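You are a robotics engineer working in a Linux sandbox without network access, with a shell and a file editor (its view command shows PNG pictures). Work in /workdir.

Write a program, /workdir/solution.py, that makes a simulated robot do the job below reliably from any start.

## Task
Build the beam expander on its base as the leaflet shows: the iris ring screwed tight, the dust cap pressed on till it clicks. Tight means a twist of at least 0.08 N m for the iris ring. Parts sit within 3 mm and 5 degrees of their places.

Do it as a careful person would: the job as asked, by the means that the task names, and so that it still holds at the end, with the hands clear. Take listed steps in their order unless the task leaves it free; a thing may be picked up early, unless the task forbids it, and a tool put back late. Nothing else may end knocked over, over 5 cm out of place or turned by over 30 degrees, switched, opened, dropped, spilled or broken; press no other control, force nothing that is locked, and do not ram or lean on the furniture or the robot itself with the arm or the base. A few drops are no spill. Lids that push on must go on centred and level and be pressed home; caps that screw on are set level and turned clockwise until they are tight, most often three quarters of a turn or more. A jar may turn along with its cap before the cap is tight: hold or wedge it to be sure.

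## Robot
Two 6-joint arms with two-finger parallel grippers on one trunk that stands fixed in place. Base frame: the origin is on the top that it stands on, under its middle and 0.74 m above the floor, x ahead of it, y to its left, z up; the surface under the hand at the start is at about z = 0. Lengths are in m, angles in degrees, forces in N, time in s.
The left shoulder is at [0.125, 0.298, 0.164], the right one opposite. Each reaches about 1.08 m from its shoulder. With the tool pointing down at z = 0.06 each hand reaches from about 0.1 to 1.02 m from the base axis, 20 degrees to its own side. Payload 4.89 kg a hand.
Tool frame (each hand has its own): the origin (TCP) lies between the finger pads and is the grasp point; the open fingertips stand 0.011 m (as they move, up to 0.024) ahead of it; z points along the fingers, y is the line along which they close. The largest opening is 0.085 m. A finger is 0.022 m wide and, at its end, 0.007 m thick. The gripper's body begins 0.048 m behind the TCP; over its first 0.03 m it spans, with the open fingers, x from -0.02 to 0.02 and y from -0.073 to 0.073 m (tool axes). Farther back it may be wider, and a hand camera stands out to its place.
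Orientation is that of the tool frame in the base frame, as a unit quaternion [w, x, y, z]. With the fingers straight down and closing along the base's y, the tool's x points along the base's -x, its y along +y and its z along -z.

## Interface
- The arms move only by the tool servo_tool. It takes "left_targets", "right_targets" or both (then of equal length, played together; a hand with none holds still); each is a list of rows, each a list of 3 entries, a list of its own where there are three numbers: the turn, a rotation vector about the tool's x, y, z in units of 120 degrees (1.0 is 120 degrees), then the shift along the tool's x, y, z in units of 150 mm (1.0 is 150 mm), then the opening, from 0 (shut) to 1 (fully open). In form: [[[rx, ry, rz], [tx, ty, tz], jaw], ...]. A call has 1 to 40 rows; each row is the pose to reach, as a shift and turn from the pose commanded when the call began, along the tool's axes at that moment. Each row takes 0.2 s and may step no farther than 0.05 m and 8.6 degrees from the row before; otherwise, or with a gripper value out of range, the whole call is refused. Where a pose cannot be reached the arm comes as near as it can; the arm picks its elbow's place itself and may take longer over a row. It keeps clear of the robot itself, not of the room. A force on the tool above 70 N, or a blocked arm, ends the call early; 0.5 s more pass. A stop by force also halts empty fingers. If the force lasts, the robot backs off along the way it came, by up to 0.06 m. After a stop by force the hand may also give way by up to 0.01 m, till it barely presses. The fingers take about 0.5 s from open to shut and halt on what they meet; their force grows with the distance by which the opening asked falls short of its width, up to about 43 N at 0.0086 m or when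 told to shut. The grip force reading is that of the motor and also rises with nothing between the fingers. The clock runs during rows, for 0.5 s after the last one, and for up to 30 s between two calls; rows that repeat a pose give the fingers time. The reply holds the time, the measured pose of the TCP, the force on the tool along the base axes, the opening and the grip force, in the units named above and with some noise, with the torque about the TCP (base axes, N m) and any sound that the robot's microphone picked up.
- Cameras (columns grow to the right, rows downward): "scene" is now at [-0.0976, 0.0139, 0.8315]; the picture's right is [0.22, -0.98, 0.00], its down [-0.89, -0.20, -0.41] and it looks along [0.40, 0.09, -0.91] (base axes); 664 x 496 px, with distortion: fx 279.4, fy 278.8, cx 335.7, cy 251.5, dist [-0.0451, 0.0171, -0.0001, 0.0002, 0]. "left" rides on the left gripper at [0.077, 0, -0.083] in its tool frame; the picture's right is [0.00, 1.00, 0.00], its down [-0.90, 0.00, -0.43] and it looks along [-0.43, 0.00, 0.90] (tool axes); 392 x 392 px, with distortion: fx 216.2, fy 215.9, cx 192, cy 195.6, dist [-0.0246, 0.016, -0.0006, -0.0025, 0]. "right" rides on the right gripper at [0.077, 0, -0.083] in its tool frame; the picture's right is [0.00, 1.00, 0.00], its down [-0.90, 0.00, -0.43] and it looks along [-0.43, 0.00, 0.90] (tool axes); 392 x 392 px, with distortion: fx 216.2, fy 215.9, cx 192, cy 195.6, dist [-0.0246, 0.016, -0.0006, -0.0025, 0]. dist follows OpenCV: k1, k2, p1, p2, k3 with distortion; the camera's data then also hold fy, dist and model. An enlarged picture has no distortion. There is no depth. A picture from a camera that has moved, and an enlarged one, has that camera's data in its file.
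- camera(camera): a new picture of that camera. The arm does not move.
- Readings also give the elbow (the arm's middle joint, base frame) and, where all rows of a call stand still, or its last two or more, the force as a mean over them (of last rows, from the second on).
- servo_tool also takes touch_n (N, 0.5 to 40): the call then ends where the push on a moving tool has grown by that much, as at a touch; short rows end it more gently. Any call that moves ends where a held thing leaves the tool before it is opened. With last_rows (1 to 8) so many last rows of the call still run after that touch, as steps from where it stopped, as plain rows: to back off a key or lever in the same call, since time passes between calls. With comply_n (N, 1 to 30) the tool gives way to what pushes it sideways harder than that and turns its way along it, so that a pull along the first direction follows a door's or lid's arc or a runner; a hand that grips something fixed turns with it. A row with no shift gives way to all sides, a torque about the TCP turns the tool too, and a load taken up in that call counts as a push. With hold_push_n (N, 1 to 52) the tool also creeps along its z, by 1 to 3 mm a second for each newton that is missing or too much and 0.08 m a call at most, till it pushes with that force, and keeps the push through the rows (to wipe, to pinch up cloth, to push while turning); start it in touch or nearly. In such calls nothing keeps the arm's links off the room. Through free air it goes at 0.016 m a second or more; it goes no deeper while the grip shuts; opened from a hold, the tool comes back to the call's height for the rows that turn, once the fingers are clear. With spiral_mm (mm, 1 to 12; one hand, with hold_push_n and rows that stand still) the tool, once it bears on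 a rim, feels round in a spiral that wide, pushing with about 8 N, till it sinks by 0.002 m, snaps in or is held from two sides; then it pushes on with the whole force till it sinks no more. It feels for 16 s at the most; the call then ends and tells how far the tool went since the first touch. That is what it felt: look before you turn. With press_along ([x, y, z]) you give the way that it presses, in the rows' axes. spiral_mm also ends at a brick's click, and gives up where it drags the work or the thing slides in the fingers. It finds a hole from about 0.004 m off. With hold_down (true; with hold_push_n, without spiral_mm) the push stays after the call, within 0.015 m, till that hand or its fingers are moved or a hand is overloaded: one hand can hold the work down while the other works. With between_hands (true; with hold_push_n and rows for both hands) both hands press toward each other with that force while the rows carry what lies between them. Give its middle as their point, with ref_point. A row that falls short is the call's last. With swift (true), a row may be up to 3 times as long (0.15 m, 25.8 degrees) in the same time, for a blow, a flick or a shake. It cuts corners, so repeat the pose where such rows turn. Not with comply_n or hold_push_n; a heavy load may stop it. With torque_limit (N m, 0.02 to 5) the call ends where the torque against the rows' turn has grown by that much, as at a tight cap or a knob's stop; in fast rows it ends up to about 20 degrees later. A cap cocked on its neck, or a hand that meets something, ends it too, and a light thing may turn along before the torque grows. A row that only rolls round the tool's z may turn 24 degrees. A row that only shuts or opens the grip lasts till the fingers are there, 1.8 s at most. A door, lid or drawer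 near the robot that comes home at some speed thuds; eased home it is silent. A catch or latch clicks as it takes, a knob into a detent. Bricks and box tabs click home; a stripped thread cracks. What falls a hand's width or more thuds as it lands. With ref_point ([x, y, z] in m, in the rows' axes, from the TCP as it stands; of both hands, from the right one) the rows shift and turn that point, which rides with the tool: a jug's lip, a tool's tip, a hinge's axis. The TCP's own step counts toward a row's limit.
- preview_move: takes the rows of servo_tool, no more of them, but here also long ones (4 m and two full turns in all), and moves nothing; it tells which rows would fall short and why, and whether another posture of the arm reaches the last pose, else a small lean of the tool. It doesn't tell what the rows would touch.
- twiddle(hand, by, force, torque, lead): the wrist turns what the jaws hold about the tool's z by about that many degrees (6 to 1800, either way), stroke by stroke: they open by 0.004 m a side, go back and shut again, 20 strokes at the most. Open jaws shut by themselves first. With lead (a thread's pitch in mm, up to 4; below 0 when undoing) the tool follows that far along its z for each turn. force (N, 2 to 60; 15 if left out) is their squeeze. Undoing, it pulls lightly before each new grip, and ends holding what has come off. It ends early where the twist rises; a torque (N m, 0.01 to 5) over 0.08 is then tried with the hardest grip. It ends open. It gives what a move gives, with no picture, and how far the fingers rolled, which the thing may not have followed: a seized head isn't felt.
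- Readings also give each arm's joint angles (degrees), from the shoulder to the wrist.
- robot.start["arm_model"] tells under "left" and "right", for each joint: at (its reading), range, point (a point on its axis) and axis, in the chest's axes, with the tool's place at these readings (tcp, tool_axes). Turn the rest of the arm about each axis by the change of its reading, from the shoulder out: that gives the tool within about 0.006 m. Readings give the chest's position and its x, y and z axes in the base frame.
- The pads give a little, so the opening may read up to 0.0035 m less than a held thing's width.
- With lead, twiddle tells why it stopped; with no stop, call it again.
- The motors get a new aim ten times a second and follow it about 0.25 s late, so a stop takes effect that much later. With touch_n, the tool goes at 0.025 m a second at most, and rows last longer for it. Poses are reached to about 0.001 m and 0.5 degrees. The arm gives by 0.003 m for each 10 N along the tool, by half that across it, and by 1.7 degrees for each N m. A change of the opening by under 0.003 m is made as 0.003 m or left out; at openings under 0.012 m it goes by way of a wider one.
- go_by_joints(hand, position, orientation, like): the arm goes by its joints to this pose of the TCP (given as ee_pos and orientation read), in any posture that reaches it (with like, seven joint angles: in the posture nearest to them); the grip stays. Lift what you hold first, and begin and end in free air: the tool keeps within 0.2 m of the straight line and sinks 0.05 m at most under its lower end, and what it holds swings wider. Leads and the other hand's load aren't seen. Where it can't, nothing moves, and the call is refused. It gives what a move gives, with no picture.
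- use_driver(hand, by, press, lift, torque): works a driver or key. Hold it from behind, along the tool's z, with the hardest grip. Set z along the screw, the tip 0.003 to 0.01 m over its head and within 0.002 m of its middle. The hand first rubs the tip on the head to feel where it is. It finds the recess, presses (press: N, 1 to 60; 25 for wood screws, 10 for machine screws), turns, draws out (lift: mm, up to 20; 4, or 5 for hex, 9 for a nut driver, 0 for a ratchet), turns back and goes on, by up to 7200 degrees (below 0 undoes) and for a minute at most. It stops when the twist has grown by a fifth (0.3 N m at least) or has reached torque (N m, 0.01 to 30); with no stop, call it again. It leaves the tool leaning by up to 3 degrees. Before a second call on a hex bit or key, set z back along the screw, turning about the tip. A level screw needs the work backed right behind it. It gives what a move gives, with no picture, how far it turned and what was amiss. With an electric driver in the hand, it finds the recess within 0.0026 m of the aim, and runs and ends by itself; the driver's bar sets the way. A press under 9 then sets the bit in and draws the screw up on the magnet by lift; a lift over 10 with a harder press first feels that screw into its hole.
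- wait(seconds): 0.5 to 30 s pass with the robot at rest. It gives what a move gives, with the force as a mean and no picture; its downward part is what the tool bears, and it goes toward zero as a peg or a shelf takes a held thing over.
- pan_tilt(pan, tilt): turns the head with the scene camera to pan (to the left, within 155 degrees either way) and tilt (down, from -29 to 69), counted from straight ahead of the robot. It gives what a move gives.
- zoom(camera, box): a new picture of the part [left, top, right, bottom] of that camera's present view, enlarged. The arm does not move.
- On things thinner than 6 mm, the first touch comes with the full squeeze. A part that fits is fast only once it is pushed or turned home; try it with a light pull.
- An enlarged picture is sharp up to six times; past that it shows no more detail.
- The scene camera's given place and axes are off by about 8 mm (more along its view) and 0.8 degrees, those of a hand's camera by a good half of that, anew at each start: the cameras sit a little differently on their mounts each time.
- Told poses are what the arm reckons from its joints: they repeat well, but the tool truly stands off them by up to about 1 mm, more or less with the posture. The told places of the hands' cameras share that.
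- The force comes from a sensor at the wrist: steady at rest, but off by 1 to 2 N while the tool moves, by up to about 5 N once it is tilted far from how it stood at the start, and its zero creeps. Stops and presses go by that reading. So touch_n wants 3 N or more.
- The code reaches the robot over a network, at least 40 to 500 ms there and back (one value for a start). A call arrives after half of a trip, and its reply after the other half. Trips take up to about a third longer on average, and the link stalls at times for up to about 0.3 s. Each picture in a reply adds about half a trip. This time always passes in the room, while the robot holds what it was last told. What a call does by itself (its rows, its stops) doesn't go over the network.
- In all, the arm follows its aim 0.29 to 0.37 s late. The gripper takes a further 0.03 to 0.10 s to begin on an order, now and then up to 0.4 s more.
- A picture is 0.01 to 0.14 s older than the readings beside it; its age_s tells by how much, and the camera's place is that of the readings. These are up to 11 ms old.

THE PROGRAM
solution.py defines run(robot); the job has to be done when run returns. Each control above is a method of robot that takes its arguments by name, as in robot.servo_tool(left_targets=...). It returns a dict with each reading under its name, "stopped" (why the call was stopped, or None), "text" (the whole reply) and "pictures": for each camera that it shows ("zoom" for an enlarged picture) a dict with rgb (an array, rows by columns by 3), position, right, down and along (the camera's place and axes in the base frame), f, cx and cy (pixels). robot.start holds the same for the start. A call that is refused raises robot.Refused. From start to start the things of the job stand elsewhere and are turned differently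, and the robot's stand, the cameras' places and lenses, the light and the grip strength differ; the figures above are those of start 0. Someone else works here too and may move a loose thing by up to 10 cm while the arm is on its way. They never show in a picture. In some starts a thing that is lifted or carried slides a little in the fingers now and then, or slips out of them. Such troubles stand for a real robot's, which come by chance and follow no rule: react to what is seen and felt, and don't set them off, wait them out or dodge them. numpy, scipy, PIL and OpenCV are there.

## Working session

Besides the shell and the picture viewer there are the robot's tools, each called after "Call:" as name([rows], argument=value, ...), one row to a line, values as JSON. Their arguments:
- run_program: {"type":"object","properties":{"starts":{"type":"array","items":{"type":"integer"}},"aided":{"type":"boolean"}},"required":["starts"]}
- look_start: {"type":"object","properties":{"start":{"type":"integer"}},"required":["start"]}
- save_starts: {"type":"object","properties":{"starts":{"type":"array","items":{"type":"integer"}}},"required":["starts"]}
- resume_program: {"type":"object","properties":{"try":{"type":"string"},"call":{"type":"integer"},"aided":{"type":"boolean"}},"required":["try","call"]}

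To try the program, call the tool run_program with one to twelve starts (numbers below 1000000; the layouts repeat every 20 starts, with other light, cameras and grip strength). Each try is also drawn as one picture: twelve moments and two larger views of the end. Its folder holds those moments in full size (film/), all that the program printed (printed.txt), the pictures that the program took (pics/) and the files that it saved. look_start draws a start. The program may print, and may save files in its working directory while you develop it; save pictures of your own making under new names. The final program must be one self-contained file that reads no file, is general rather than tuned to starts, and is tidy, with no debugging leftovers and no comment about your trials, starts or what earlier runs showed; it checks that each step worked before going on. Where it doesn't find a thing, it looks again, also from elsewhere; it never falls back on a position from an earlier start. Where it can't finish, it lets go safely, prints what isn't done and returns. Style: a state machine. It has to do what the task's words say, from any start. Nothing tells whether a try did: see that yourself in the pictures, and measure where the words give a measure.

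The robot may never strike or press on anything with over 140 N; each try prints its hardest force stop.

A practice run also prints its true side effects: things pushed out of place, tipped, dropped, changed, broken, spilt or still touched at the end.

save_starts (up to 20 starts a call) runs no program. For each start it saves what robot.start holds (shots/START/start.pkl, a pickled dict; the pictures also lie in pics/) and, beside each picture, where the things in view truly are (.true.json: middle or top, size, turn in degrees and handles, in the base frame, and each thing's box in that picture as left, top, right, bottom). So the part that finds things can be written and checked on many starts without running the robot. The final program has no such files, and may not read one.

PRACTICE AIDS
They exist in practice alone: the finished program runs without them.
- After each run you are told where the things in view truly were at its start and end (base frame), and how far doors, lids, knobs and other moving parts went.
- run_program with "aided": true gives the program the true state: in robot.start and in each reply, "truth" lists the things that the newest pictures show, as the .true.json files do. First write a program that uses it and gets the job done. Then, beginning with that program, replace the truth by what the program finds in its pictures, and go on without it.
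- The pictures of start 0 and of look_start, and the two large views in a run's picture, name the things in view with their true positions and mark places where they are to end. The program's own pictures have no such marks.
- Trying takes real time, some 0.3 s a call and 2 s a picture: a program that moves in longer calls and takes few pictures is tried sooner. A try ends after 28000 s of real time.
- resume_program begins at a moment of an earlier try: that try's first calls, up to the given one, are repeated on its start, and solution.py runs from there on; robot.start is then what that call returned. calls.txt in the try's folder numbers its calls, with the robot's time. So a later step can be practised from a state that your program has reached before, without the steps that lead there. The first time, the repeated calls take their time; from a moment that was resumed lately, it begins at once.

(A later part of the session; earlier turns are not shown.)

```bash
cd /workdir/dev && cat p80_machine.py tail_dbg.py
```

```text
# ---------------------------------------------------------------- the state machine

MOST_TROUBLES = 10                # for one step
HOME = 1.5                        # how near to its seat a part counts as home
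NUDGES = [(0, 0), (0, 0), (1.3, 0), (-1.3, 0), (0, 1.3), (0, -1.3)]
LOWEST_IN_CAGE = 104.5            # the knuckles meet the rods' ends if the fingertips go lower


class State(Enum):
    SURVEY = auto()
    CALIBRATE = auto()
    PLAN = auto()
    SEARCH = auto()
    PICK = auto()
    PUT_DOWN = auto()
    CARRY = auto()
    INSERT = auto()
    LET_IN = auto()
    SCREW = auto()
    PRESS = auto()
    CHECK = auto()
    RECOVER = auto()
    FINISH = auto()
    DONE = auto()


class Builder:
    """Each state is the method of its name, which returns the next state."""

    def __init__(self, robot):
        self.robot, self.bench = robot, Bench(robot)
        self.hand = self.bench.hands[0]
        self.move = None              # the present pick, and what is to follow it
        self.turn = 0.0               # the part's turn on its seat
        self.over = self.beside = None
        self.troubles = []            # of the present step

    def run(self, state=State.SURVEY):
        while state is not State.DONE:
            try:
                state = getattr(self, state.name.lower())()
            except (Trouble, self.robot.Refused) as trouble:
                print(f"{state.name}: {trouble}")
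                self.troubles.append(trouble)
                if state is State.FINISH:
                    state = State.DONE
                else:
                    state = State.RECOVER if len(self.troubles) <= MOST_TROUBLES else State.FINISH

    @property
    def step(self):
        return STEPS[len(self.bench.built)]

    def seated(self):
        """The tool's pose with its load on the seat."""
        return self.bench.base @ upright(self.step[1], self.turn) @ inverse(self.hand.load.pose)

    def height_over_seat(self):
        return (self.hand.pose @ self.hand.load.pose)[2, 3] - apply(self.bench.base, self.step[1])[2]

    def take(self, hand):
        self.hand = hand
        self.bench.use(hand)

    # Finding out

    def survey(self):
        self.bench.survey()
        return State.PLAN if all(hand.calibrated for hand in self.bench.hands) else State.CALIBRATE

    def calibrate(self):
        bench = self.bench
        for hand in reversed(bench.hands):
            if not hand.calibrated:
                seen = bench.base
                self.take(hand)
                calibrate(bench, hand)
                bench.correct_head((bench.base[:3, 3] - seen[:3, 3]) * [1, 1, 0])
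        return State.PLAN

    def plan(self):
        if len(self.bench.built) == len(STEPS):
            return State.FINISH
        kind, seat = self.step
        if all(part.kind is not kind for part in self.bench.loose):
            return State.SEARCH
        self.move = plan_move(self.bench, kind, seat)
        if not self.move:
            raise Trouble(f"there is no way to take the {kind.name}")
        return State.PICK

    def search(self):
        raise Trouble(f"the {self.step[0].name} is nowhere to be seen")

    # Handling

    def pick(self):
        bench, move = self.bench, self.move
        hand, part, kind = move.hand, move.part, move.part.kind
        self.take(hand)
        bench.spoilt.append(move.grasp)
        hand.asked_opening = kind.shape.width + FINGER_GAP
        bench.travel(hand, move.viewpoint)
        first, shape = look_at(hand, part, 16)
        turns = (-4, 0, 4) if kind.square or part.pitch() == LYING else (0,)
        guesses = [turned(part.pose, rot(Z, turn), part.middle()) for turn in turns]
        fit = locate(first, shape, guesses, 14, (5, 5, 0.5, 0, 0, 3), hand.screens(), pivot=kind.shape.height / 2)
        if fit.score < GOOD_FIT:
            bench.loose.remove(part)
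            bench.spoilt.pop()
            raise Trouble(f"the {kind.name} is not where it was")
        grip = inverse(part.pose) @ move.grasp
        part.pose = fit.pose
        grasp = part.pose @ grip
        lowest_tip = apply(grasp, fingertip(hand.opening) * Z)[2] - corner_drop(tool_tilt(grasp))
        hand.go(shifted(grasp, (part.heights()[1] + 8 - lowest_tip) * Z))
        if hand.feel((grasp, 5), force=6) and hand.pose[2, 3] > grasp[2, 3] + 2:
            raise Trouble(f"the fingers met something over the {kind.name}")
        second, _ = look_at(hand, part, 6)
        fit = refine([first, second], shape, part.pose, (5, 5, 2, 0, 0, 3), hand.screens(), kind.shape.height / 2)
        if fit.score < GOOD_FIT:
            raise Trouble(f"the {kind.name} is not between the fingers")
        part.pose = fit.pose
        hand.go(part.pose @ grip)
        hand.grip(part)
        bench.spoilt.pop()
        bench.loose.remove(part)
        hand.go(shifted(hand.aim, 45 * Z), step=10)
        return State.CARRY if move.seating else State.PUT_DOWN

    def put_down(self):
        bench, hand = self.bench, self.hand
        poses = putting_down(bench, hand, self.move.last_tilt)
        if not poses:
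            raise Trouble("there is no place to put the part down")
        bench.travel(hand, poses[1])
        measure_load(hand)
        part = Part(hand.load.kind, hand.pose @ hand.load.pose)
        part.pose = settled(part, part.middle()[:2])
        down = part.pose @ inverse(hand.load.pose)
        if not hand.feel((shifted(down, 5 * Z), 5), (shifted(down, -3 * Z), 1), force=4):
            raise Trouble("the part did not meet the table")
        hand.release(FINGER_GAP)
        bench.loose.append(part)
        hand.go(shifted(hand.aim, 60 * Z), step=15)
        return State.PLAN

    def carry(self):
        bench, hand, (kind, seat) = self.bench, self.hand, self.step
        hand.load.pose = squared_up(kind, hand.load.pose)
        poses = best_seating(bench, hand, kind, seat, hand.load.pose)[1]
        if not poses:
            raise Trouble(f"there is no way to seat the {kind.name}")
        seated, self.over, self.beside = poses
        self.turn = yaw_of(inverse(bench.base) @ seated @ hand.load.pose)
        bench.travel(hand, self.beside, margin=9)
        measure_load(hand)
        measure_tower(bench, hand, seat[2] + kind.entry)
        self.over = shifted(self.seated(), (self.over[2, 3] - seated[2, 3]) * Z)
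        hand.go(shifted(hand.aim, max(self.over[2, 3] - hand.aim[2, 3], 0) * Z), step=10)
        if hand.feel((self.over, 5), force=5):
            raise Trouble(f"the {kind.name} met the tower")
        return State.LET_IN if kind is GOLD else State.INSERT

    def insert(self):
        """Lower the part by touch.  Where it lands on a rim, measure again and try a little to the side."""
        hand, (kind, seat) = self.hand, self.step
        fastened = kind in (IRIS, CAP)
        for nudge in NUDGES:
            goal = nudged(self.seated(), np.r_[nudge, 0, 0, 0, 0])
            legs = [(kind.entry + 3, 4), (kind.entry - 4, 1), (3, 2.5), (-4, 1)]
            legs = [(shifted(goal, z * Z), step) for z, step in legs if z != 3 or kind.entry > 12]
            touched = hand.feel(*legs, force=5)
            if touched and self.height_over_seat() > HOME:
                measure_load(hand)
            if touched and self.height_over_seat() < (kind.entry - 1 if fastened else HOME):
                return State.SCREW if kind is IRIS else State.PRESS if kind is CAP else self.let_go()
            hand.go(shifted(hand.aim, max(kind.entry + 4 - self.height_over_seat(), 4) * Z), step=5)
            measure_load(hand)
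            measure_tower(self.bench, hand, seat[2] + kind.entry)
        raise Trouble(f"the {kind.name} does not go in")

    def let_in(self):
        """The fingers cannot reach this seat between the rods: the part slips down the last bit."""
        hand, seated = self.hand, self.seated()
        tips = apply(seated, fingertip(hand.opening) * Z)[2]
        hand.feel((shifted(seated, (LOWEST_IN_CAGE - tips) * Z), 3), force=4)
        return self.let_go(4)

    def screw(self):
        raise NotImplementedError

    def press(self):
        raise NotImplementedError

    def let_go(self, gap=8.0):
        hand = self.hand
        hand.release(gap)
        hand.go(shifted(hand.aim, (self.over[2, 3] - hand.aim[2, 3]) * Z), step=12)
        return State.CHECK

    def check(self):
        kind, seat = self.step
        part = Part(kind, upright(seat))
        self.hand.asked_opening = 60
        self.hand.go(self.beside, step=20)
        if not is_seated(self.bench, self.hand, part):
            raise Trouble(f"the {kind.name} is not on its seat")
        self.bench.built.append(part)
        self.troubles, self.bench.spoilt = [], []
        return State.PLAN

    # Getting out of trouble

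    def recover(self):
        hand = self.hand
        if not hand.parked:
            hand.go(shifted(hand.pose, max(280 - hand.pose[2, 3], 0) * Z), step=12)
        if hand.load:
            self.move.last_tilt = tool_tilt(hand.pose)
            return State.PUT_DOWN
        return State.SURVEY

    def finish(self):
        for kind, _ in STEPS[len(self.bench.built):]:
            print(f"not done: {kind.name}")
        for hand in self.bench.hands:
            hand.park()
        return State.DONE


def run(robot):
    Builder(robot).run()


# ======== development only
import pickle as _pk, time as _tm, os as _os, io as _io, traceback as _tb
np.set_printoptions(suppress=True, precision=2, linewidth=200)
LOG = []; CALLS = [0]; FITS = []; TRACE = []
_NAMES = {id(v): n for n, v in list(globals().items()) if isinstance(v, (Kind, Shape))}
for _n, _v in list(globals().items()):
    if isinstance(_v, Kind): _NAMES[id(_v.shape)] = _n + ".shape"
def _overlay(view, shape, T, screens, text):
    im = (255 * (np.clip(view.rgb, 0, 255) / 255.) ** 0.65).astype(np.uint8).copy()
    k = 392 / im.shape[0]
    im = cv2.resize(im, None, fx=k, fy=k, interpolation=cv2.INTER_AREA) if k != 1 else im
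    e = visible_edges(view, shape, T, screens) if shape is not None else None
    if e is not None and len(e.points):
        off, w, n = e.find(T, 1.5)
        for u, o, ww in zip(e.pixels(T) * k, off, w):
            cv2.circle(im, (int(u[0] * 8), int(u[1] * 8)), 6, (0, 255, 0) if abs(o) < 1.3 and ww > .1 else (255, 0, 0), -1, cv2.LINE_AA, 3)
    cv2.putText(im, text, (3, 14), 0, .45, (255, 255, 0), 1, cv2.LINE_AA)
    out = np.zeros((392, 392, 3), np.uint8); w = min(im.shape[1], 392); out[:, :w] = im[:392, :w]
    return out
_refine = refine
def refine(views, shape, T, spread, screens=(), pivot=None, prior=None, yaw=0.0):
    fit = _refine(views, shape, T, spread, screens, pivot, prior, yaw)
    v = views[-1]
    if not isinstance(v, Plan):
        key = _NAMES.get(id(shape), "tower").replace(".shape", "")
        old = v.__dict__.setdefault("fits", {}).get(key)
        if old is None or fit.score > old[0].score: v.fits[key] = (fit, shape, screens)
    return fit
def flush():
    over = []
    for i, l in enumerate(LOG):
        v = l.pop("view")
        l["fits"] = {k: (f.score, f.pose) for k, (f, _, _) in getattr(v, "fits", {}).items()}
        if l["state"] == "calibrate": continue
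        for k, (f, shape, screens) in (getattr(v, "fits", None) or {"-": (Fit(None), None, ())}).items():
            over.append(_overlay(v, shape, f.pose, screens, f"v{i} c{l['call']} {l['state']} {k} {f.score:.2f}"))
    for k in range(0, len(over), 20):
        ims = over[k:k + 20]; ims = ims + [0 * ims[0]] * (-len(ims) % 5)
        cv2.imwrite(f"over{k // 20}.jpg", np.vstack([np.hstack(ims[i:i + 5]) for i in range(0, len(ims), 5)])[..., ::-1], [1, 88])
    _pk.dump(LOG, open("log.pkl", "wb"))
    open("trace.txt", "w").write("\n".join(TRACE) + "\n")
def trace(*a):
    TRACE.append(f"[{CALLS[0]} t{Spy.t:.0f}] " + " ".join(str(x) for x in a))
class Spy:
    t = 0; state = ""
    def __init__(s, robot):
        s._r = robot; s.start = robot.start; s.Refused = robot.Refused; s.truth = robot.start.get("truth"); Spy.t = robot.start.get("t", 0); s.last = robot.start
    def __getattr__(s, name):
        f = getattr(s._r, name)
        def call(**kw):
            r = f(**kw); CALLS[0] += 1
            if r.get("truth") is not None: s.truth = r["truth"]
            if "t" in r: Spy.t = r["t"]
            if "left_ee_pos" in r: s.last = r
            extra = [l for l in r.get("text", "").split("\n") if l and not l.startswith(("t:", "left_", "right_", "chest", "head pan", "Pictures", "picture"))]
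            if name not in ("zoom", "camera") and (r.get("stopped") or extra): trace("   ", name, "|", " / ".join(extra)[:260])
            return r
        return call
_look = Hand.look
def look(self, point, radius):
    v = _look(self, point, radius)
    LOG.append(dict(call=CALLS[0], state=Spy.state, view=v, side=self.side, rgb=v.rgb, f=v.f, centre=v.centre, camera=v.camera.copy(), tool=v.tool, opening=self.opening, truth=self.robot.truth))
    return v
Hand.look = look
_feel = Hand.feel
def feel(self, *legs, force=5.0):
    r = _feel(self, *legs, force=force)
    trace("    feel", r, "to goal", (self.pose[:3, 3] - legs[-1][0][:3, 3]), "F", self.force)
    return r
Hand.feel = feel
def say(hand, tag):
    trace(f"{tag}: p", hand.pose[:3, 3], "F", hand.force, "M", hand.moment, f"w {hand.opening:.1f}", (hand.stopped or "")[:70])
    print(TRACE[-1])
def tru(robot, name, near):
    c = [t for t in robot.truth or [] if t["name"] == name]
    if not c: return None
    t = min(c, key=lambda t: np.linalg.norm(1000 * np.array(t["centre"]) - near))
    return t["centre"], t["yaw"], t["tilt"], t["foot_top_z"]
_measure_load = measure_load
def measure_load(hand):
    a = hand.pose @ squared_up(hand.load.kind, hand.load.pose)
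    _measure_load(hand)
    b = hand.pose @ hand.load.pose; R = rot(Z, tool_yaw(hand.pose))
    trace("    load moved", (b[:3, 3] - a[:3, 3]) @ R, rotvec(b[:3, :3] @ a[:3, :3].T) @ R, "mid in tool", hand.load.middle())
_measure_tower = measure_tower
def measure_tower(bench, hand, height, *more):
    a = bench.base; v = _measure_tower(bench, hand, height, *more)
    trace("    tower moved", bench.base[:3, 3] - a[:3, 3], round(wrap(yaw_of(bench.base) - yaw_of(a)), 2))
    return v
class _P(_pk.Pickler):
    def persistent_id(s, o):
        return "robot" if isinstance(o, Spy) else _NAMES.get(id(o))
def dump(builder, state):
    name = f"state{CALLS[0]}.pkl"
    st = builder.robot.start
    d = {k: v for k, v in vars(builder).items()}
    d["troubles"] = [str(t) for t in builder.troubles]
    flat = lambda o: {k: v for k, v in vars(o).items()}
    class P(_P):
        def reducer_override(s, o):
            if isinstance(o, type) and o.__name__ in ("Bench", "Hand", "Part", "Move"): return eval, ("__CLASSES__['%s']" % o.__name__,)
            return NotImplemented
    P(open(name, "wb"), 4).dump(dict(d=d, state=state, call=CALLS[0], pics={s: st["pictures"][s] for s in ("left", "right")}, arm_model=st["arm_model"]))
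def restore(robot, path):
    import builtins; builtins.__CLASSES__ = globals()
    class U(_pk.Unpickler):
        def persistent_load(s, n): return robot if n == "robot" else eval(n, globals())
    s = U(open(path, "rb")).load()
    robot.start = dict(robot.start, pictures=s["pics"], arm_model=s["arm_model"])
    b = Builder.__new__(Builder); vars(b).update(s["d"]); CALLS[0] = s["call"]
    return b, State[s["state"].upper()]
def instrument():
    for st in State:
        name = st.name.lower()
        if hasattr(Builder, name):
            def wrapped(self, _f=getattr(Builder, name), _n=name):
                Spy.state = _n; k = len(self.bench.built); t0 = _tm.process_time()
                trace(_n.upper(), k, STEPS[k][0].name if k < len(STEPS) else "", self.hand.side)
                if _n != "calibrate": dump(self, _n)
                try:
                    r = _f(self)
                except Exception as e:
                    trace("  TROUBLE", repr(e)[:300], "at", self.hand.pose[:3, 3]); raise
                if _n == "plan" and r is State.PICK:
                    m = self.move; trace("    move", m.hand.side, m.part.middle(), "pitch", m.part.pitch(), "yaw", round(tool_yaw(m.grasp)), "tilt", round(tool_tilt(m.grasp)), m.last_tilt, "seat" if m.seating else "RELAY", f"cpu {_tm.process_time() - t0:.1f}")
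                if _n in ("survey", "search"):
                    trace("    loose", [(p.kind.name.split()[0], *p.middle().round().astype(int).tolist(), p.pitch()) for p in self.bench.loose], "base", self.bench.base[:3, 3], "missing", [k.name for k in self.bench.missing()])
                return r
            setattr(Builder, name, wrapped)
RESUME = None
def run(robot):
    robot = Spy(robot); instrument()
    try:
        if RESUME:
            b, state = restore(robot, RESUME); b.run(prepare(b, state))
        else:
            Builder(robot).run()
    except Exception:
        _tb.print_exc(); print(_tb.format_exc()[-900:])
    finally:
        flush(); print("calls", CALLS[0], "looks", len(LOG))
def prepare(b, state): return state
```

```bash
cd /workdir/runs/024_start18 && cat trace.txt | cut -c1-220 | head -230
```

```text
[0 t0] SURVEY 0 green lens cell right
[1 t9]     servo_tool | right joints allow a turn about the tool's z of: [190.0, -150.0]
[2 t11]     servo_tool | right joints allow a turn about the tool's z of: [190.0, -160.0]
[3 t19]     servo_tool | left joints allow a turn about the tool's z of: [160.0, -190.0]
[17 t20]     loose [('cage', 402, 157, 66, 0), ('cage', 399, 192, 66, 0), ('cage', 396, 226, 66, 0), ('cage', 394, 261, 66, 0), ('blue', 232, -276, 6, 0), ('red', 423, -79, 6, 0), ('long', 561, -218, 15, 0), ('iris', 409
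[17 t20] CALIBRATE 0 green lens cell right
[18 t41]     servo_tool | left joints allow a turn about the tool's z of: [150.0, -190.0]
[19 t43]     servo_tool | left joints allow a turn about the tool's z of: [150.0, -190.0]
[20 t46]     servo_tool | left joints allow a turn about the tool's z of: [160.0, -190.0]
[22 t49]     servo_tool | left joints allow a turn about the tool's z of: [160.0, -190.0]
[24 t52]     servo_tool | left joints allow a turn about the tool's z of: [160.0, -180.0]
[26 t54]     servo_tool | left joints allow a turn about the tool's z of: [160.0, -180.0]
[28 t57]     servo_tool | left joints allow a turn about the tool's z of: [150.0, -190.0]
[30 t62]     servo_tool | left joints allow a turn about the tool's z of: [80.0, -260.0]
[32 t67]     servo_tool | left joints allow a turn about the tool's z of: [130.0, -210.0]
[34 t72]     servo_tool | left joints allow a turn about the tool's z of: [150.0, -190.0]
[36 t77]     servo_tool | left joints allow a turn about the tool's z of: [190.0, -160.0]
[38 t82]     servo_tool | left joints allow a turn about the tool's z of: [230.0, -110.0]
[40 t92]     servo_tool | left joints allow a turn about the tool's z of: [150.0, -190.0]
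[41 t96]     servo_tool | left joints allow a turn about the tool's z of: [160.0, -190.0]
[42 t104]     servo_tool | right joints allow a turn about the tool's z of: [190.0, -150.0]
[43 t105]     servo_tool | right joints allow a turn about the tool's z of: [190.0, -150.0]
[44 t109]     servo_tool | right joints allow a turn about the tool's z of: [190.0, -160.0]
[46 t112]     servo_tool | right joints allow a turn about the tool's z of: [190.0, -160.0]
[48 t114]     servo_tool | right joints allow a turn about the tool's z of: [180.0, -160.0]
[50 t117]     servo_tool | right joints allow a turn about the tool's z of: [190.0, -150.0]
[52 t120]     servo_tool | right joints allow a turn about the tool's z of: [180.0, -160.0]
[54 t125]     servo_tool | right joints allow a turn about the tool's z of: [110.0, -230.0]
[56 t130]     servo_tool | right joints allow a turn about the tool's z of: [150.0, -190.0]
[58 t135]     servo_tool | right joints allow a turn about the tool's z of: [190.0, -160.0]
[60 t140]     servo_tool | right joints allow a turn about the tool's z of: [210.0, -130.0]
[62 t145]     servo_tool | right joints allow a turn about the tool's z of: [260.0, -80.0]
[63 t145] PLAN 0 green lens cell right
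[63 t145]     move right [ 299.57 -246.67    7.  ] pitch 0 yaw 15 tilt 0 0 seat cpu 0.7
[63 t145] PICK 0 green lens cell right
[64 t152]     servo_tool | right joints allow a turn about the tool's z of: [180.0, -170.0]
[66 t154]     servo_tool | right joints allow a turn about the tool's z of: [180.0, -170.0]
[67 t156]     servo_tool | right joints allow a turn about the tool's z of: [180.0, -170.0]
[67 t156]     feel False to goal [-0.04  0.3  -0.11] F [ 1.  -0.1  0.9]
[69 t158]     servo_tool | right joints allow a turn about the tool's z of: [180.0, -170.0]
[70 t159]     servo_tool | right joints allow a turn about the tool's z of: [180.0, -170.0]
[71 t161]     servo_tool | right joints allow a turn about the tool's z of: [180.0, -170.0]
[71 t161] CARRY 0 green lens cell right
[72 t166]     servo_tool | right joints allow a turn about the tool's z of: [180.0, -170.0]
[73 t166]     load moved [-0.02  0.07 -0.07] [ 0.11 -0.3   0.  ] mid in tool [ 0.01  0.06 22.91]
[74 t166]     tower moved [ 0.03 -0.03 -0.05] 0.0
[75 t168]     servo_tool | right joints allow a turn about the tool's z of: [180.0, -170.0]
[76 t170]     servo_tool | right joints allow a turn about the tool's z of: [180.0, -170.0]
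[76 t170]     feel False to goal [ 0.61  0.14 -0.35] F [1.1 0.4 0.1]
[76 t170] INSERT 0 green lens cell right
[77 t173]     servo_tool | right joints allow a turn about the tool's z of: [180.0, -170.0] / stopped in row 13 (right hand): the force on the tool changed by as much as was asked; the commanded pose now lies on the row'
[77 t173]     feel True to goal [0.41 0.74 3.95] F [ 0.  -0.4  0.8]
[78 t175]     servo_tool | right joints allow a turn about the tool's z of: [180.0, -170.0]
[79 t176]     servo_tool | right joints allow a turn about the tool's z of: [180.0, -170.0]
[79 t176] CHECK 0 green lens cell right
[80 t178]     servo_tool | right joints allow a turn about the tool's z of: [180.0, -170.0]
[81 t178]     tower moved [-0.27  0.09  0.32] -0.02
[81 t178] PLAN 1 short lens tube right
[81 t178]     move right [301.81 176.98   7.5 ] pitch 0 yaw -225 tilt 0 0 seat cpu 1.2
[81 t178] PICK 1 short lens tube right
[82 t185]     servo_tool | right joints allow a turn about the tool's z of: [250.0, -100.0]
[84 t187]     servo_tool | right joints allow a turn about the tool's z of: [250.0, -90.0]
[85 t188]     servo_tool | right joints allow a turn about the tool's z of: [250.0, -90.0]
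[85 t188]     feel False to goal [-0.23  0.49 -0.39] F [ 0.7 -0.5  0. ]
[87 t190]     servo_tool | right joints allow a turn about the tool's z of: [250.0, -90.0]
[88 t192]     servo_tool | right joints allow a turn about the tool's z of: [250.0, -90.0]
[89 t194]     servo_tool | right joints allow a turn about the tool's z of: [250.0, -90.0]
[89 t194] CARRY 1 short lens tube right
[90 t198]     servo_tool | right joints allow a turn about the tool's z of: [180.0, -170.0]
[91 t198]     load moved [ 0.19  0.06 -0.15] [ 0.06 -0.26  0.  ] mid in tool [ 0.44  0.05 21.15]
[92 t198]     tower moved [ 0.18  0.38 -0.22] -0.0
[93 t200]     servo_tool | right joints allow a turn about the tool's z of: [180.0, -170.0]
[94 t202]     servo_tool | right joints allow a turn about the tool's z of: [180.0, -170.0]
[94 t202]     feel False to goal [ 0.04 -0.24 -0.1 ] F [ 0.6 -0.4 -0.1]
[94 t202] INSERT 1 short lens tube right
[95 t207]     servo_tool | right joints allow a turn about the tool's z of: [180.0, -170.0] / stopped in row 19 (right hand): the force on the tool changed by as much as was asked; the commanded pose now lies on the row'
[95 t207]     feel True to goal [ 0.24 -0.04  4.1 ] F [ 0.2 -0.2  0.4]
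[96 t208]     servo_tool | right joints allow a turn about the tool's z of: [180.0, -170.0]
[97 t210]     servo_tool | right joints allow a turn about the tool's z of: [180.0, -170.0]
[97 t210] CHECK 1 short lens tube right
[98 t211]     servo_tool | right joints allow a turn about the tool's z of: [180.0, -170.0]
[99 t211]     tower moved [ 0.12 -0.29 -0.05] 0.02
[99 t211] PLAN 2 cage rod right
[99 t211]     move right [379.29 193.18  66.5 ] pitch 0 yaw 79 tilt 0 0 seat cpu 2.5
[99 t211] PICK 2 cage rod right
[100 t218]     servo_tool | right joints allow a turn about the tool's z of: [200.0, -140.0]
[102 t220]     servo_tool | right joints allow a turn about the tool's z of: [200.0, -140.0]
[103 t222]     servo_tool | right joints allow a turn about the tool's z of: [200.0, -140.0]
[103 t222]     feel False to goal [ 0.19 -0.46 -0.24] F [ 0.  -0.3  1.2]
[105 t224]     servo_tool | right joints allow a turn about the tool's z of: [200.0, -140.0]
[106 t225]     servo_tool | right joints allow a turn about the tool's z of: [200.0, -140.0]
[107 t227]     servo_tool | right joints allow a turn about the tool's z of: [200.0, -140.0]
[107 t227] CARRY 2 cage rod right
[108 t230]     servo_tool | right joints allow a turn about the tool's z of: [180.0, -160.0]
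[110 t230]     load moved [1.7  0.12 0.03] [ 0.08 -0.78  0.  ] mid in tool [-0.77  0.04 59.41]
[111 t230]     tower moved [ 0.06 -0.26  0.03] 0.0
[112 t233]     servo_tool | right joints allow a turn about the tool's z of: [180.0, -160.0]
[113 t235]     servo_tool | right joints allow a turn about the tool's z of: [180.0, -160.0]
[113 t235]     feel False to goal [-0.43 -0.12  0.27] F [ 0.1 -0.3 -0.5]
[113 t235] INSERT 2 cage rod right
[114 t242]     servo_tool | right joints allow a turn about the tool's z of: [180.0, -160.0] / stopped in row 32 (right hand): the force on the tool changed by as much as was asked; the commanded pose now lies on the row
[114 t242]     feel True to goal [-0.43  0.18  4.27] F [-0.2 -0.3  0.9]
[115 t243]     servo_tool | right joints allow a turn about the tool's z of: [180.0, -160.0]
[116 t246]     servo_tool | right joints allow a turn about the tool's z of: [180.0, -160.0]
[116 t246] CHECK 2 cage rod right
[117 t248]     servo_tool | right joints allow a turn about the tool's z of: [180.0, -160.0]
[118 t248] PLAN 3 cage rod right
[118 t248]     move right [381.91 158.51  66.5 ] pitch 0 yaw 49 tilt 0 0 seat cpu 1.9
[118 t248] PICK 3 cage rod right
[119 t252]     servo_tool | right joints allow a turn about the tool's z of: [170.0, -170.0]
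[121 t254]     servo_tool | right joints allow a turn about the tool's z of: [170.0, -170.0]
[122 t257]     servo_tool | right joints allow a turn about the tool's z of: [170.0, -170.0]
[122 t257]     feel False to goal [-0.16 -0.21 -0.65] F [-0.2 -0.3  0. ]
[124 t258]     servo_tool | right joints allow a turn about the tool's z of: [170.0, -170.0]
[125 t260]     servo_tool | right joints allow a turn about the tool's z of: [170.0, -170.0]
[126 t262]     servo_tool | right joints allow a turn about the tool's z of: [170.0, -170.0]
[126 t262] CARRY 3 cage rod right
[127 t267]     servo_tool | right joints allow a turn about the tool's z of: [100.0, -240.0]
[129 t267]     load moved [-4.1  -0.41 -0.23] [-0.    1.87 -0.01] mid in tool [ 1.62 -0.4  59.07]
[130 t267]     tower moved [ 0.42 -0.04  0.04] 0.08
[131 t269]     servo_tool | right joints allow a turn about the tool's z of: [100.0, -240.0]
[132 t271]     servo_tool | right joints allow a turn about the tool's z of: [100.0, -240.0]
[132 t271]     feel False to goal [ 0.16 -0.18 -0.26] F [ 0.7 -0.3  0. ]
[132 t271] INSERT 3 cage rod right
[133 t279]     servo_tool | right joints allow a turn about the tool's z of: [100.0, -240.0] / stopped in row 36 (right hand): the force on the tool changed by as much as was asked; the commanded pose now lies on the row
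[133 t279]     feel True to goal [ 0.36 -0.08 31.94] F [ 0.4 -0.8  1.6]
[135 t279]     load moved [-1.86  0.27  0.03] [ 0.12  0.84 -0.  ] mid in tool [ 2.56 -0.26 59.01]
[136 t281]     servo_tool | right joints allow a turn about the tool's z of: [100.0, -240.0]
[138 t281]     load moved [ 6.64  0.55 -0.01] [ 0.25 -3.05 -0.01] mid in tool [-0.75  0.02 59.16]
[139 t281]     tower moved [-0.35  0.01  0.13] -0.11
[140 t288]     servo_tool | right joints allow a turn about the tool's z of: [100.0, -240.0] / stopped in row 24 (right hand): the force on the tool changed by as much as was asked; the commanded pose now lies on the row
[140 t288]     feel True to goal [-0.23  0.29  3.83] F [ 0.1 -0.5  1.6]
[141 t289]     servo_tool | right joints allow a turn about the tool's z of: [100.0, -240.0]
[142 t293]     servo_tool | right joints allow a turn about the tool's z of: [100.0, -240.0]
[142 t293] CHECK 3 cage rod right
[143 t294]     servo_tool | right joints allow a turn about the tool's z of: [100.0, -240.0]
[144 t294] PLAN 4 cage rod right
[144 t294]     move right [376.5  227.83  66.5 ] pitch 0 yaw -251 tilt 0 0 seat cpu 1.3
[144 t294] PICK 4 cage rod right
[145 t302]     servo_tool | right joints allow a turn about the tool's z of: [220.0, -120.0]
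[147 t303]     servo_tool | right joints allow a turn about the tool's z of: [230.0, -120.0]
[148 t306]     servo_tool | right joints allow a turn about the tool's z of: [230.0, -120.0]
[148 t306]     feel False to goal [-0.34 -0.05 -0.63] F [ 0.1 -0.2  1.4]
[150 t307]     servo_tool | right joints allow a turn about the tool's z of: [230.0, -120.0]
[151 t309]     servo_tool | right joints allow a turn about the tool's z of: [230.0, -120.0]
[152 t311]     servo_tool | right joints allow a turn about the tool's z of: [230.0, -120.0]
[152 t311] CARRY 4 cage rod right
[153 t316]     servo_tool | right joints allow a turn about the tool's z of: [190.0, -150.0]
[155 t316]     load moved [-0.01  0.47 -0.14] [ 0. -0.  0.] mid in tool [-0.19  0.47 58.8 ]
[156 t316]     tower moved [-0.25 -0.07 -0.01] -0.0
[157 t318]     servo_tool | right joints allow a turn about the tool's z of: [190.0, -150.0]
[158 t320]     servo_tool | right joints allow a turn about the tool's z of: [190.0, -150.0]
[158 t320]     feel False to goal [-0.22 -0.07 -0.4 ] F [0.1 0.3 0.1]
[158 t320] INSERT 4 cage rod right
[159 t329]     servo_tool | right joints allow a turn about the tool's z of: [190.0, -150.0]
[160 t332]     servo_tool | right joints allow a turn about the tool's z of: [190.0, -150.0] / stopped in row 11 (right hand): the force on the tool changed by as much as was asked; the commanded pose now lies on the row
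[160 t332]     feel True to goal [-0.02  0.43  4.4 ] F [-0.8  0.6  1.9]
[161 t333]     servo_tool | right joints allow a turn about the tool's z of: [190.0, -150.0]
[162 t337]     servo_tool | right joints allow a turn about the tool's z of: [190.0, -150.0]
[162 t337] CHECK 4 cage rod right
[163 t339]     servo_tool | right joints allow a turn about the tool's z of: [190.0, -150.0]
[164 t339] PLAN 5 cage rod right
[164 t339]     move right [373.66 262.46  66.49] pitch 0 yaw -11 tilt 0 0 seat cpu 0.6
[164 t339] PICK 5 cage rod right
[165 t344]     servo_tool | right joints allow a turn about the tool's z of: [110.0, -230.0]
[167 t345]     servo_tool | right joints allow a turn about the tool's z of: [110.0, -240.0]
[168 t348]     servo_tool | right joints allow a turn about the tool's z of: [110.0, -240.0]
[168 t348]     feel False to goal [0.22 0.66 0.46] F [-0.1  0.   1. ]
[170 t349]     servo_tool | right joints allow a turn about the tool's z of: [110.0, -240.0]
[171 t351]     servo_tool | right joints allow a turn about the tool's z of: [110.0, -240.0]
[172 t353]     servo_tool | right joints allow a turn about the tool's z of: [110.0, -240.0]
[172 t353] CARRY 5 cage rod right
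[173 t358]     servo_tool | right joints allow a turn about the tool's z of: [150.0, -190.0]
[175 t358]     load moved [-0.01 -0.84 -0.04] [ 0. -0. -0.] mid in tool [ 0.23 -0.85 59.45]
[176 t358]     tower moved [0.28 0.27 0.17] 0.07
[177 t360]     servo_tool | right joints allow a turn about the tool's z of: [150.0, -190.0]
[178 t362]     servo_tool | right joints allow a turn about the tool's z of: [150.0, -190.0]
[178 t362]     feel False to goal [ 0.51 -0.2   0.17] F [ 0.4  0.1 -0.6]
[178 t362] INSERT 5 cage rod right
[179 t370]     servo_tool | right joints allow a turn about the tool's z of: [150.0, -190.0] / stopped in row 36 (right hand): the force on the tool changed by as much as was asked; the commanded pose now lies on the row
[179 t370]     feel True to goal [ 0.21  0.1  31.67] F [ 0.2 -0.4  0.9]
[181 t370]     load moved [-1.39 -0.05  0.06] [-0.02  0.63  0.  ] mid in tool [ 0.94 -0.87 59.38]
[182 t372]     servo_tool | right joints allow a turn about the tool's z of: [150.0, -190.0]
[184 t372]     load moved [-0.84 -0.24  0.02] [-0.11  0.38  0.  ] mid in tool [ 1.36 -0.99 59.37]
[185 t372]     tower moved [-0.14 -0.04 -0.05] -0.05
[186 t375]     servo_tool | right joints allow a turn about the tool's z of: [150.0, -190.0] / stopped in row 8 (right hand): the force on the tool changed by as much as was asked; the commanded pose now lies on the row'
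[186 t375]     feel True to goal [-0.41  0.2  31.59] F [-0.1 -0.1  1. ]
[188 t375]     load moved [-0.55  0.01  0.04] [ 0.    0.24 -0.  ] mid in tool [ 1.64 -0.98 59.33]
[189 t377]     servo_tool | right joints allow a turn about the tool's z of: [150.0, -190.0]
[191 t377]     load moved [-0.02 -0.01  0.01] [0. 0. 0.] mid in tool [ 1.66 -0.99 59.32]
[192 t377]     tower moved [ 0.07  0.07 -0.1 ] 0.04
[193 t381]     servo_tool | right joints allow a turn about the tool's z of: [150.0, -190.0] / stopped in row 8 (right hand): the force on the tool changed by as much as was asked; the commanded pose now lies on the row'
[193 t381]     feel True to goal [ 0.04 -0.14 31.77] F [ 0.4 -0.3  0.3]
[195 t381]     load moved [-0.47 -0.1   0.04] [-0.05  0.21  0.  ] mid in tool [ 1.9  -1.04 59.27]
[196 t383]     servo_tool | right joints allow a turn about the tool's z of: [150.0, -190.0]
[198 t383]     load moved [-1.01 -0.19  0.01] [-0.09  0.46  0.  ] mid in tool [ 2.42 -1.14 59.24]
[199 t383]     tower moved [-0.07 -0.09  0.07] -0.03
[200 t386]     servo_tool | right joints allow a turn about the tool's z of: [150.0, -190.0] / stopped in row 8 (right hand): the force on the tool changed by as much as was asked; the commanded pose now lies on the row'
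[200 t386]     feel True to goal [ 0.11 -0.19 31.86] F [ 0.6 -0.5  1.2]
[202 t386]     load moved [-1.65 -0.08  0.03] [-0.04  0.75  0.  ] mid in tool [ 3.25 -1.18 59.18]
[203 t388]     servo_tool | right joints allow a turn about the tool's z of: [150.0, -190.0]
[205 t388]     load moved [-1.47 -0.1   0.02] [-0.04  0.67  0.  ] mid in tool [ 3.99 -1.23 59.15]
[206 t388]     tower moved [ 0.14 -0.03 -0.11] 0.04
[207 t392]     servo_tool | right joints allow a turn about the tool's z of: [150.0, -190.0] / stopped in row 8 (right hand): the force on the tool changed by as much as was asked; the commanded pose now lies on the row'
[207 t392]     feel True to goal [-0.21 -0.05 31.89] F [-0.1 -0.3  0.3]
[209 t392]     load moved [-0.01  0.03  0.11] [-0. -0. -0.] mid in tool [ 4.   -1.2  59.04]
[210 t394]     servo_tool | right joints allow a turn about the tool's z of: [150.0, -190.0]
[212 t394]     load moved [-0.02 -0.02  0.02] [0. 0. 0.] mid in tool [ 4.01 -1.22 59.02]
[213 t394]     tower moved [ 0.1   0.19 -0.06] -0.0
[214 t397]     servo_tool | right joints allow a turn about the tool's z of: [150.0, -190.0] / stopped in row 8 (right hand): the force on the tool changed by as much as was asked; the commanded pose now lies on the row'
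[214 t397]     feel True to goal [-0.24  0.31 32.03] F [0.5 0.4 0.7]
[216 t397]     load moved [-1.38 -0.16  0.05] [-0.07  0.63  0.  ] mid in tool [ 4.71 -1.3  58.92]
[217 t399]     servo_tool | right joints allow a turn about the tool's z of: [150.0, -190.0]
[219 t399]     load moved [-1.45 -0.03 -0.01] [-0.01  0.66  0.  ] mid in tool [ 5.44 -1.32 58.89]
[220 t399]     tower moved [-0.45 -0.14  0.04] -0.03
[220 t399]   TROUBLE Trouble('the cage rod does not go in') at [289.7  25.3 179.7]
[220 t399] RECOVER 5 cage rod right
[221 t404]     servo_tool | right joints allow a turn about the tool's z of: [150.0, -190.0]
[221 t404] PUT_DOWN 5 cage rod right
[222 t407]     servo_tool | right joints allow a turn about the tool's z of: [170.0, -170.0]
[224 t407]     load moved [-0.01 -0.02  0.02] [-0. -0.  0.] mid in tool [ 5.45 -1.34 58.87]
[225 t411]     servo_tool | right joints allow a turn about the tool's z of: [170.0, -170.0] / stopped in row 16 (right hand): the force on the tool changed by as much as was asked; the commanded pose now lies on the row
[225 t411]     feel True to goal [0.24 0.   2.86] F [0.3 0.  0.9]
[226 t413]     servo_tool | right joints allow a turn about the tool's z of: [170.0, -170.0]
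[227 t415]     servo_tool | right joints allow a turn about the tool's z of: [170.0, -170.0]
[227 t415] PLAN 5 cage rod right
[227 t415]     move right [255.17 -74.74  62.5 ] pitch 0 yaw 40 tilt 0 0 seat cpu 0.7
[227 t415] PICK 5 cage rod right
[228 t418]     servo_tool | right joints allow a turn about the tool's z of: [170.0, -170.0]
[229 t418]   TROUBLE Trouble('the cage rod is not where it was') at [289.8 -46.4 186.5]
```

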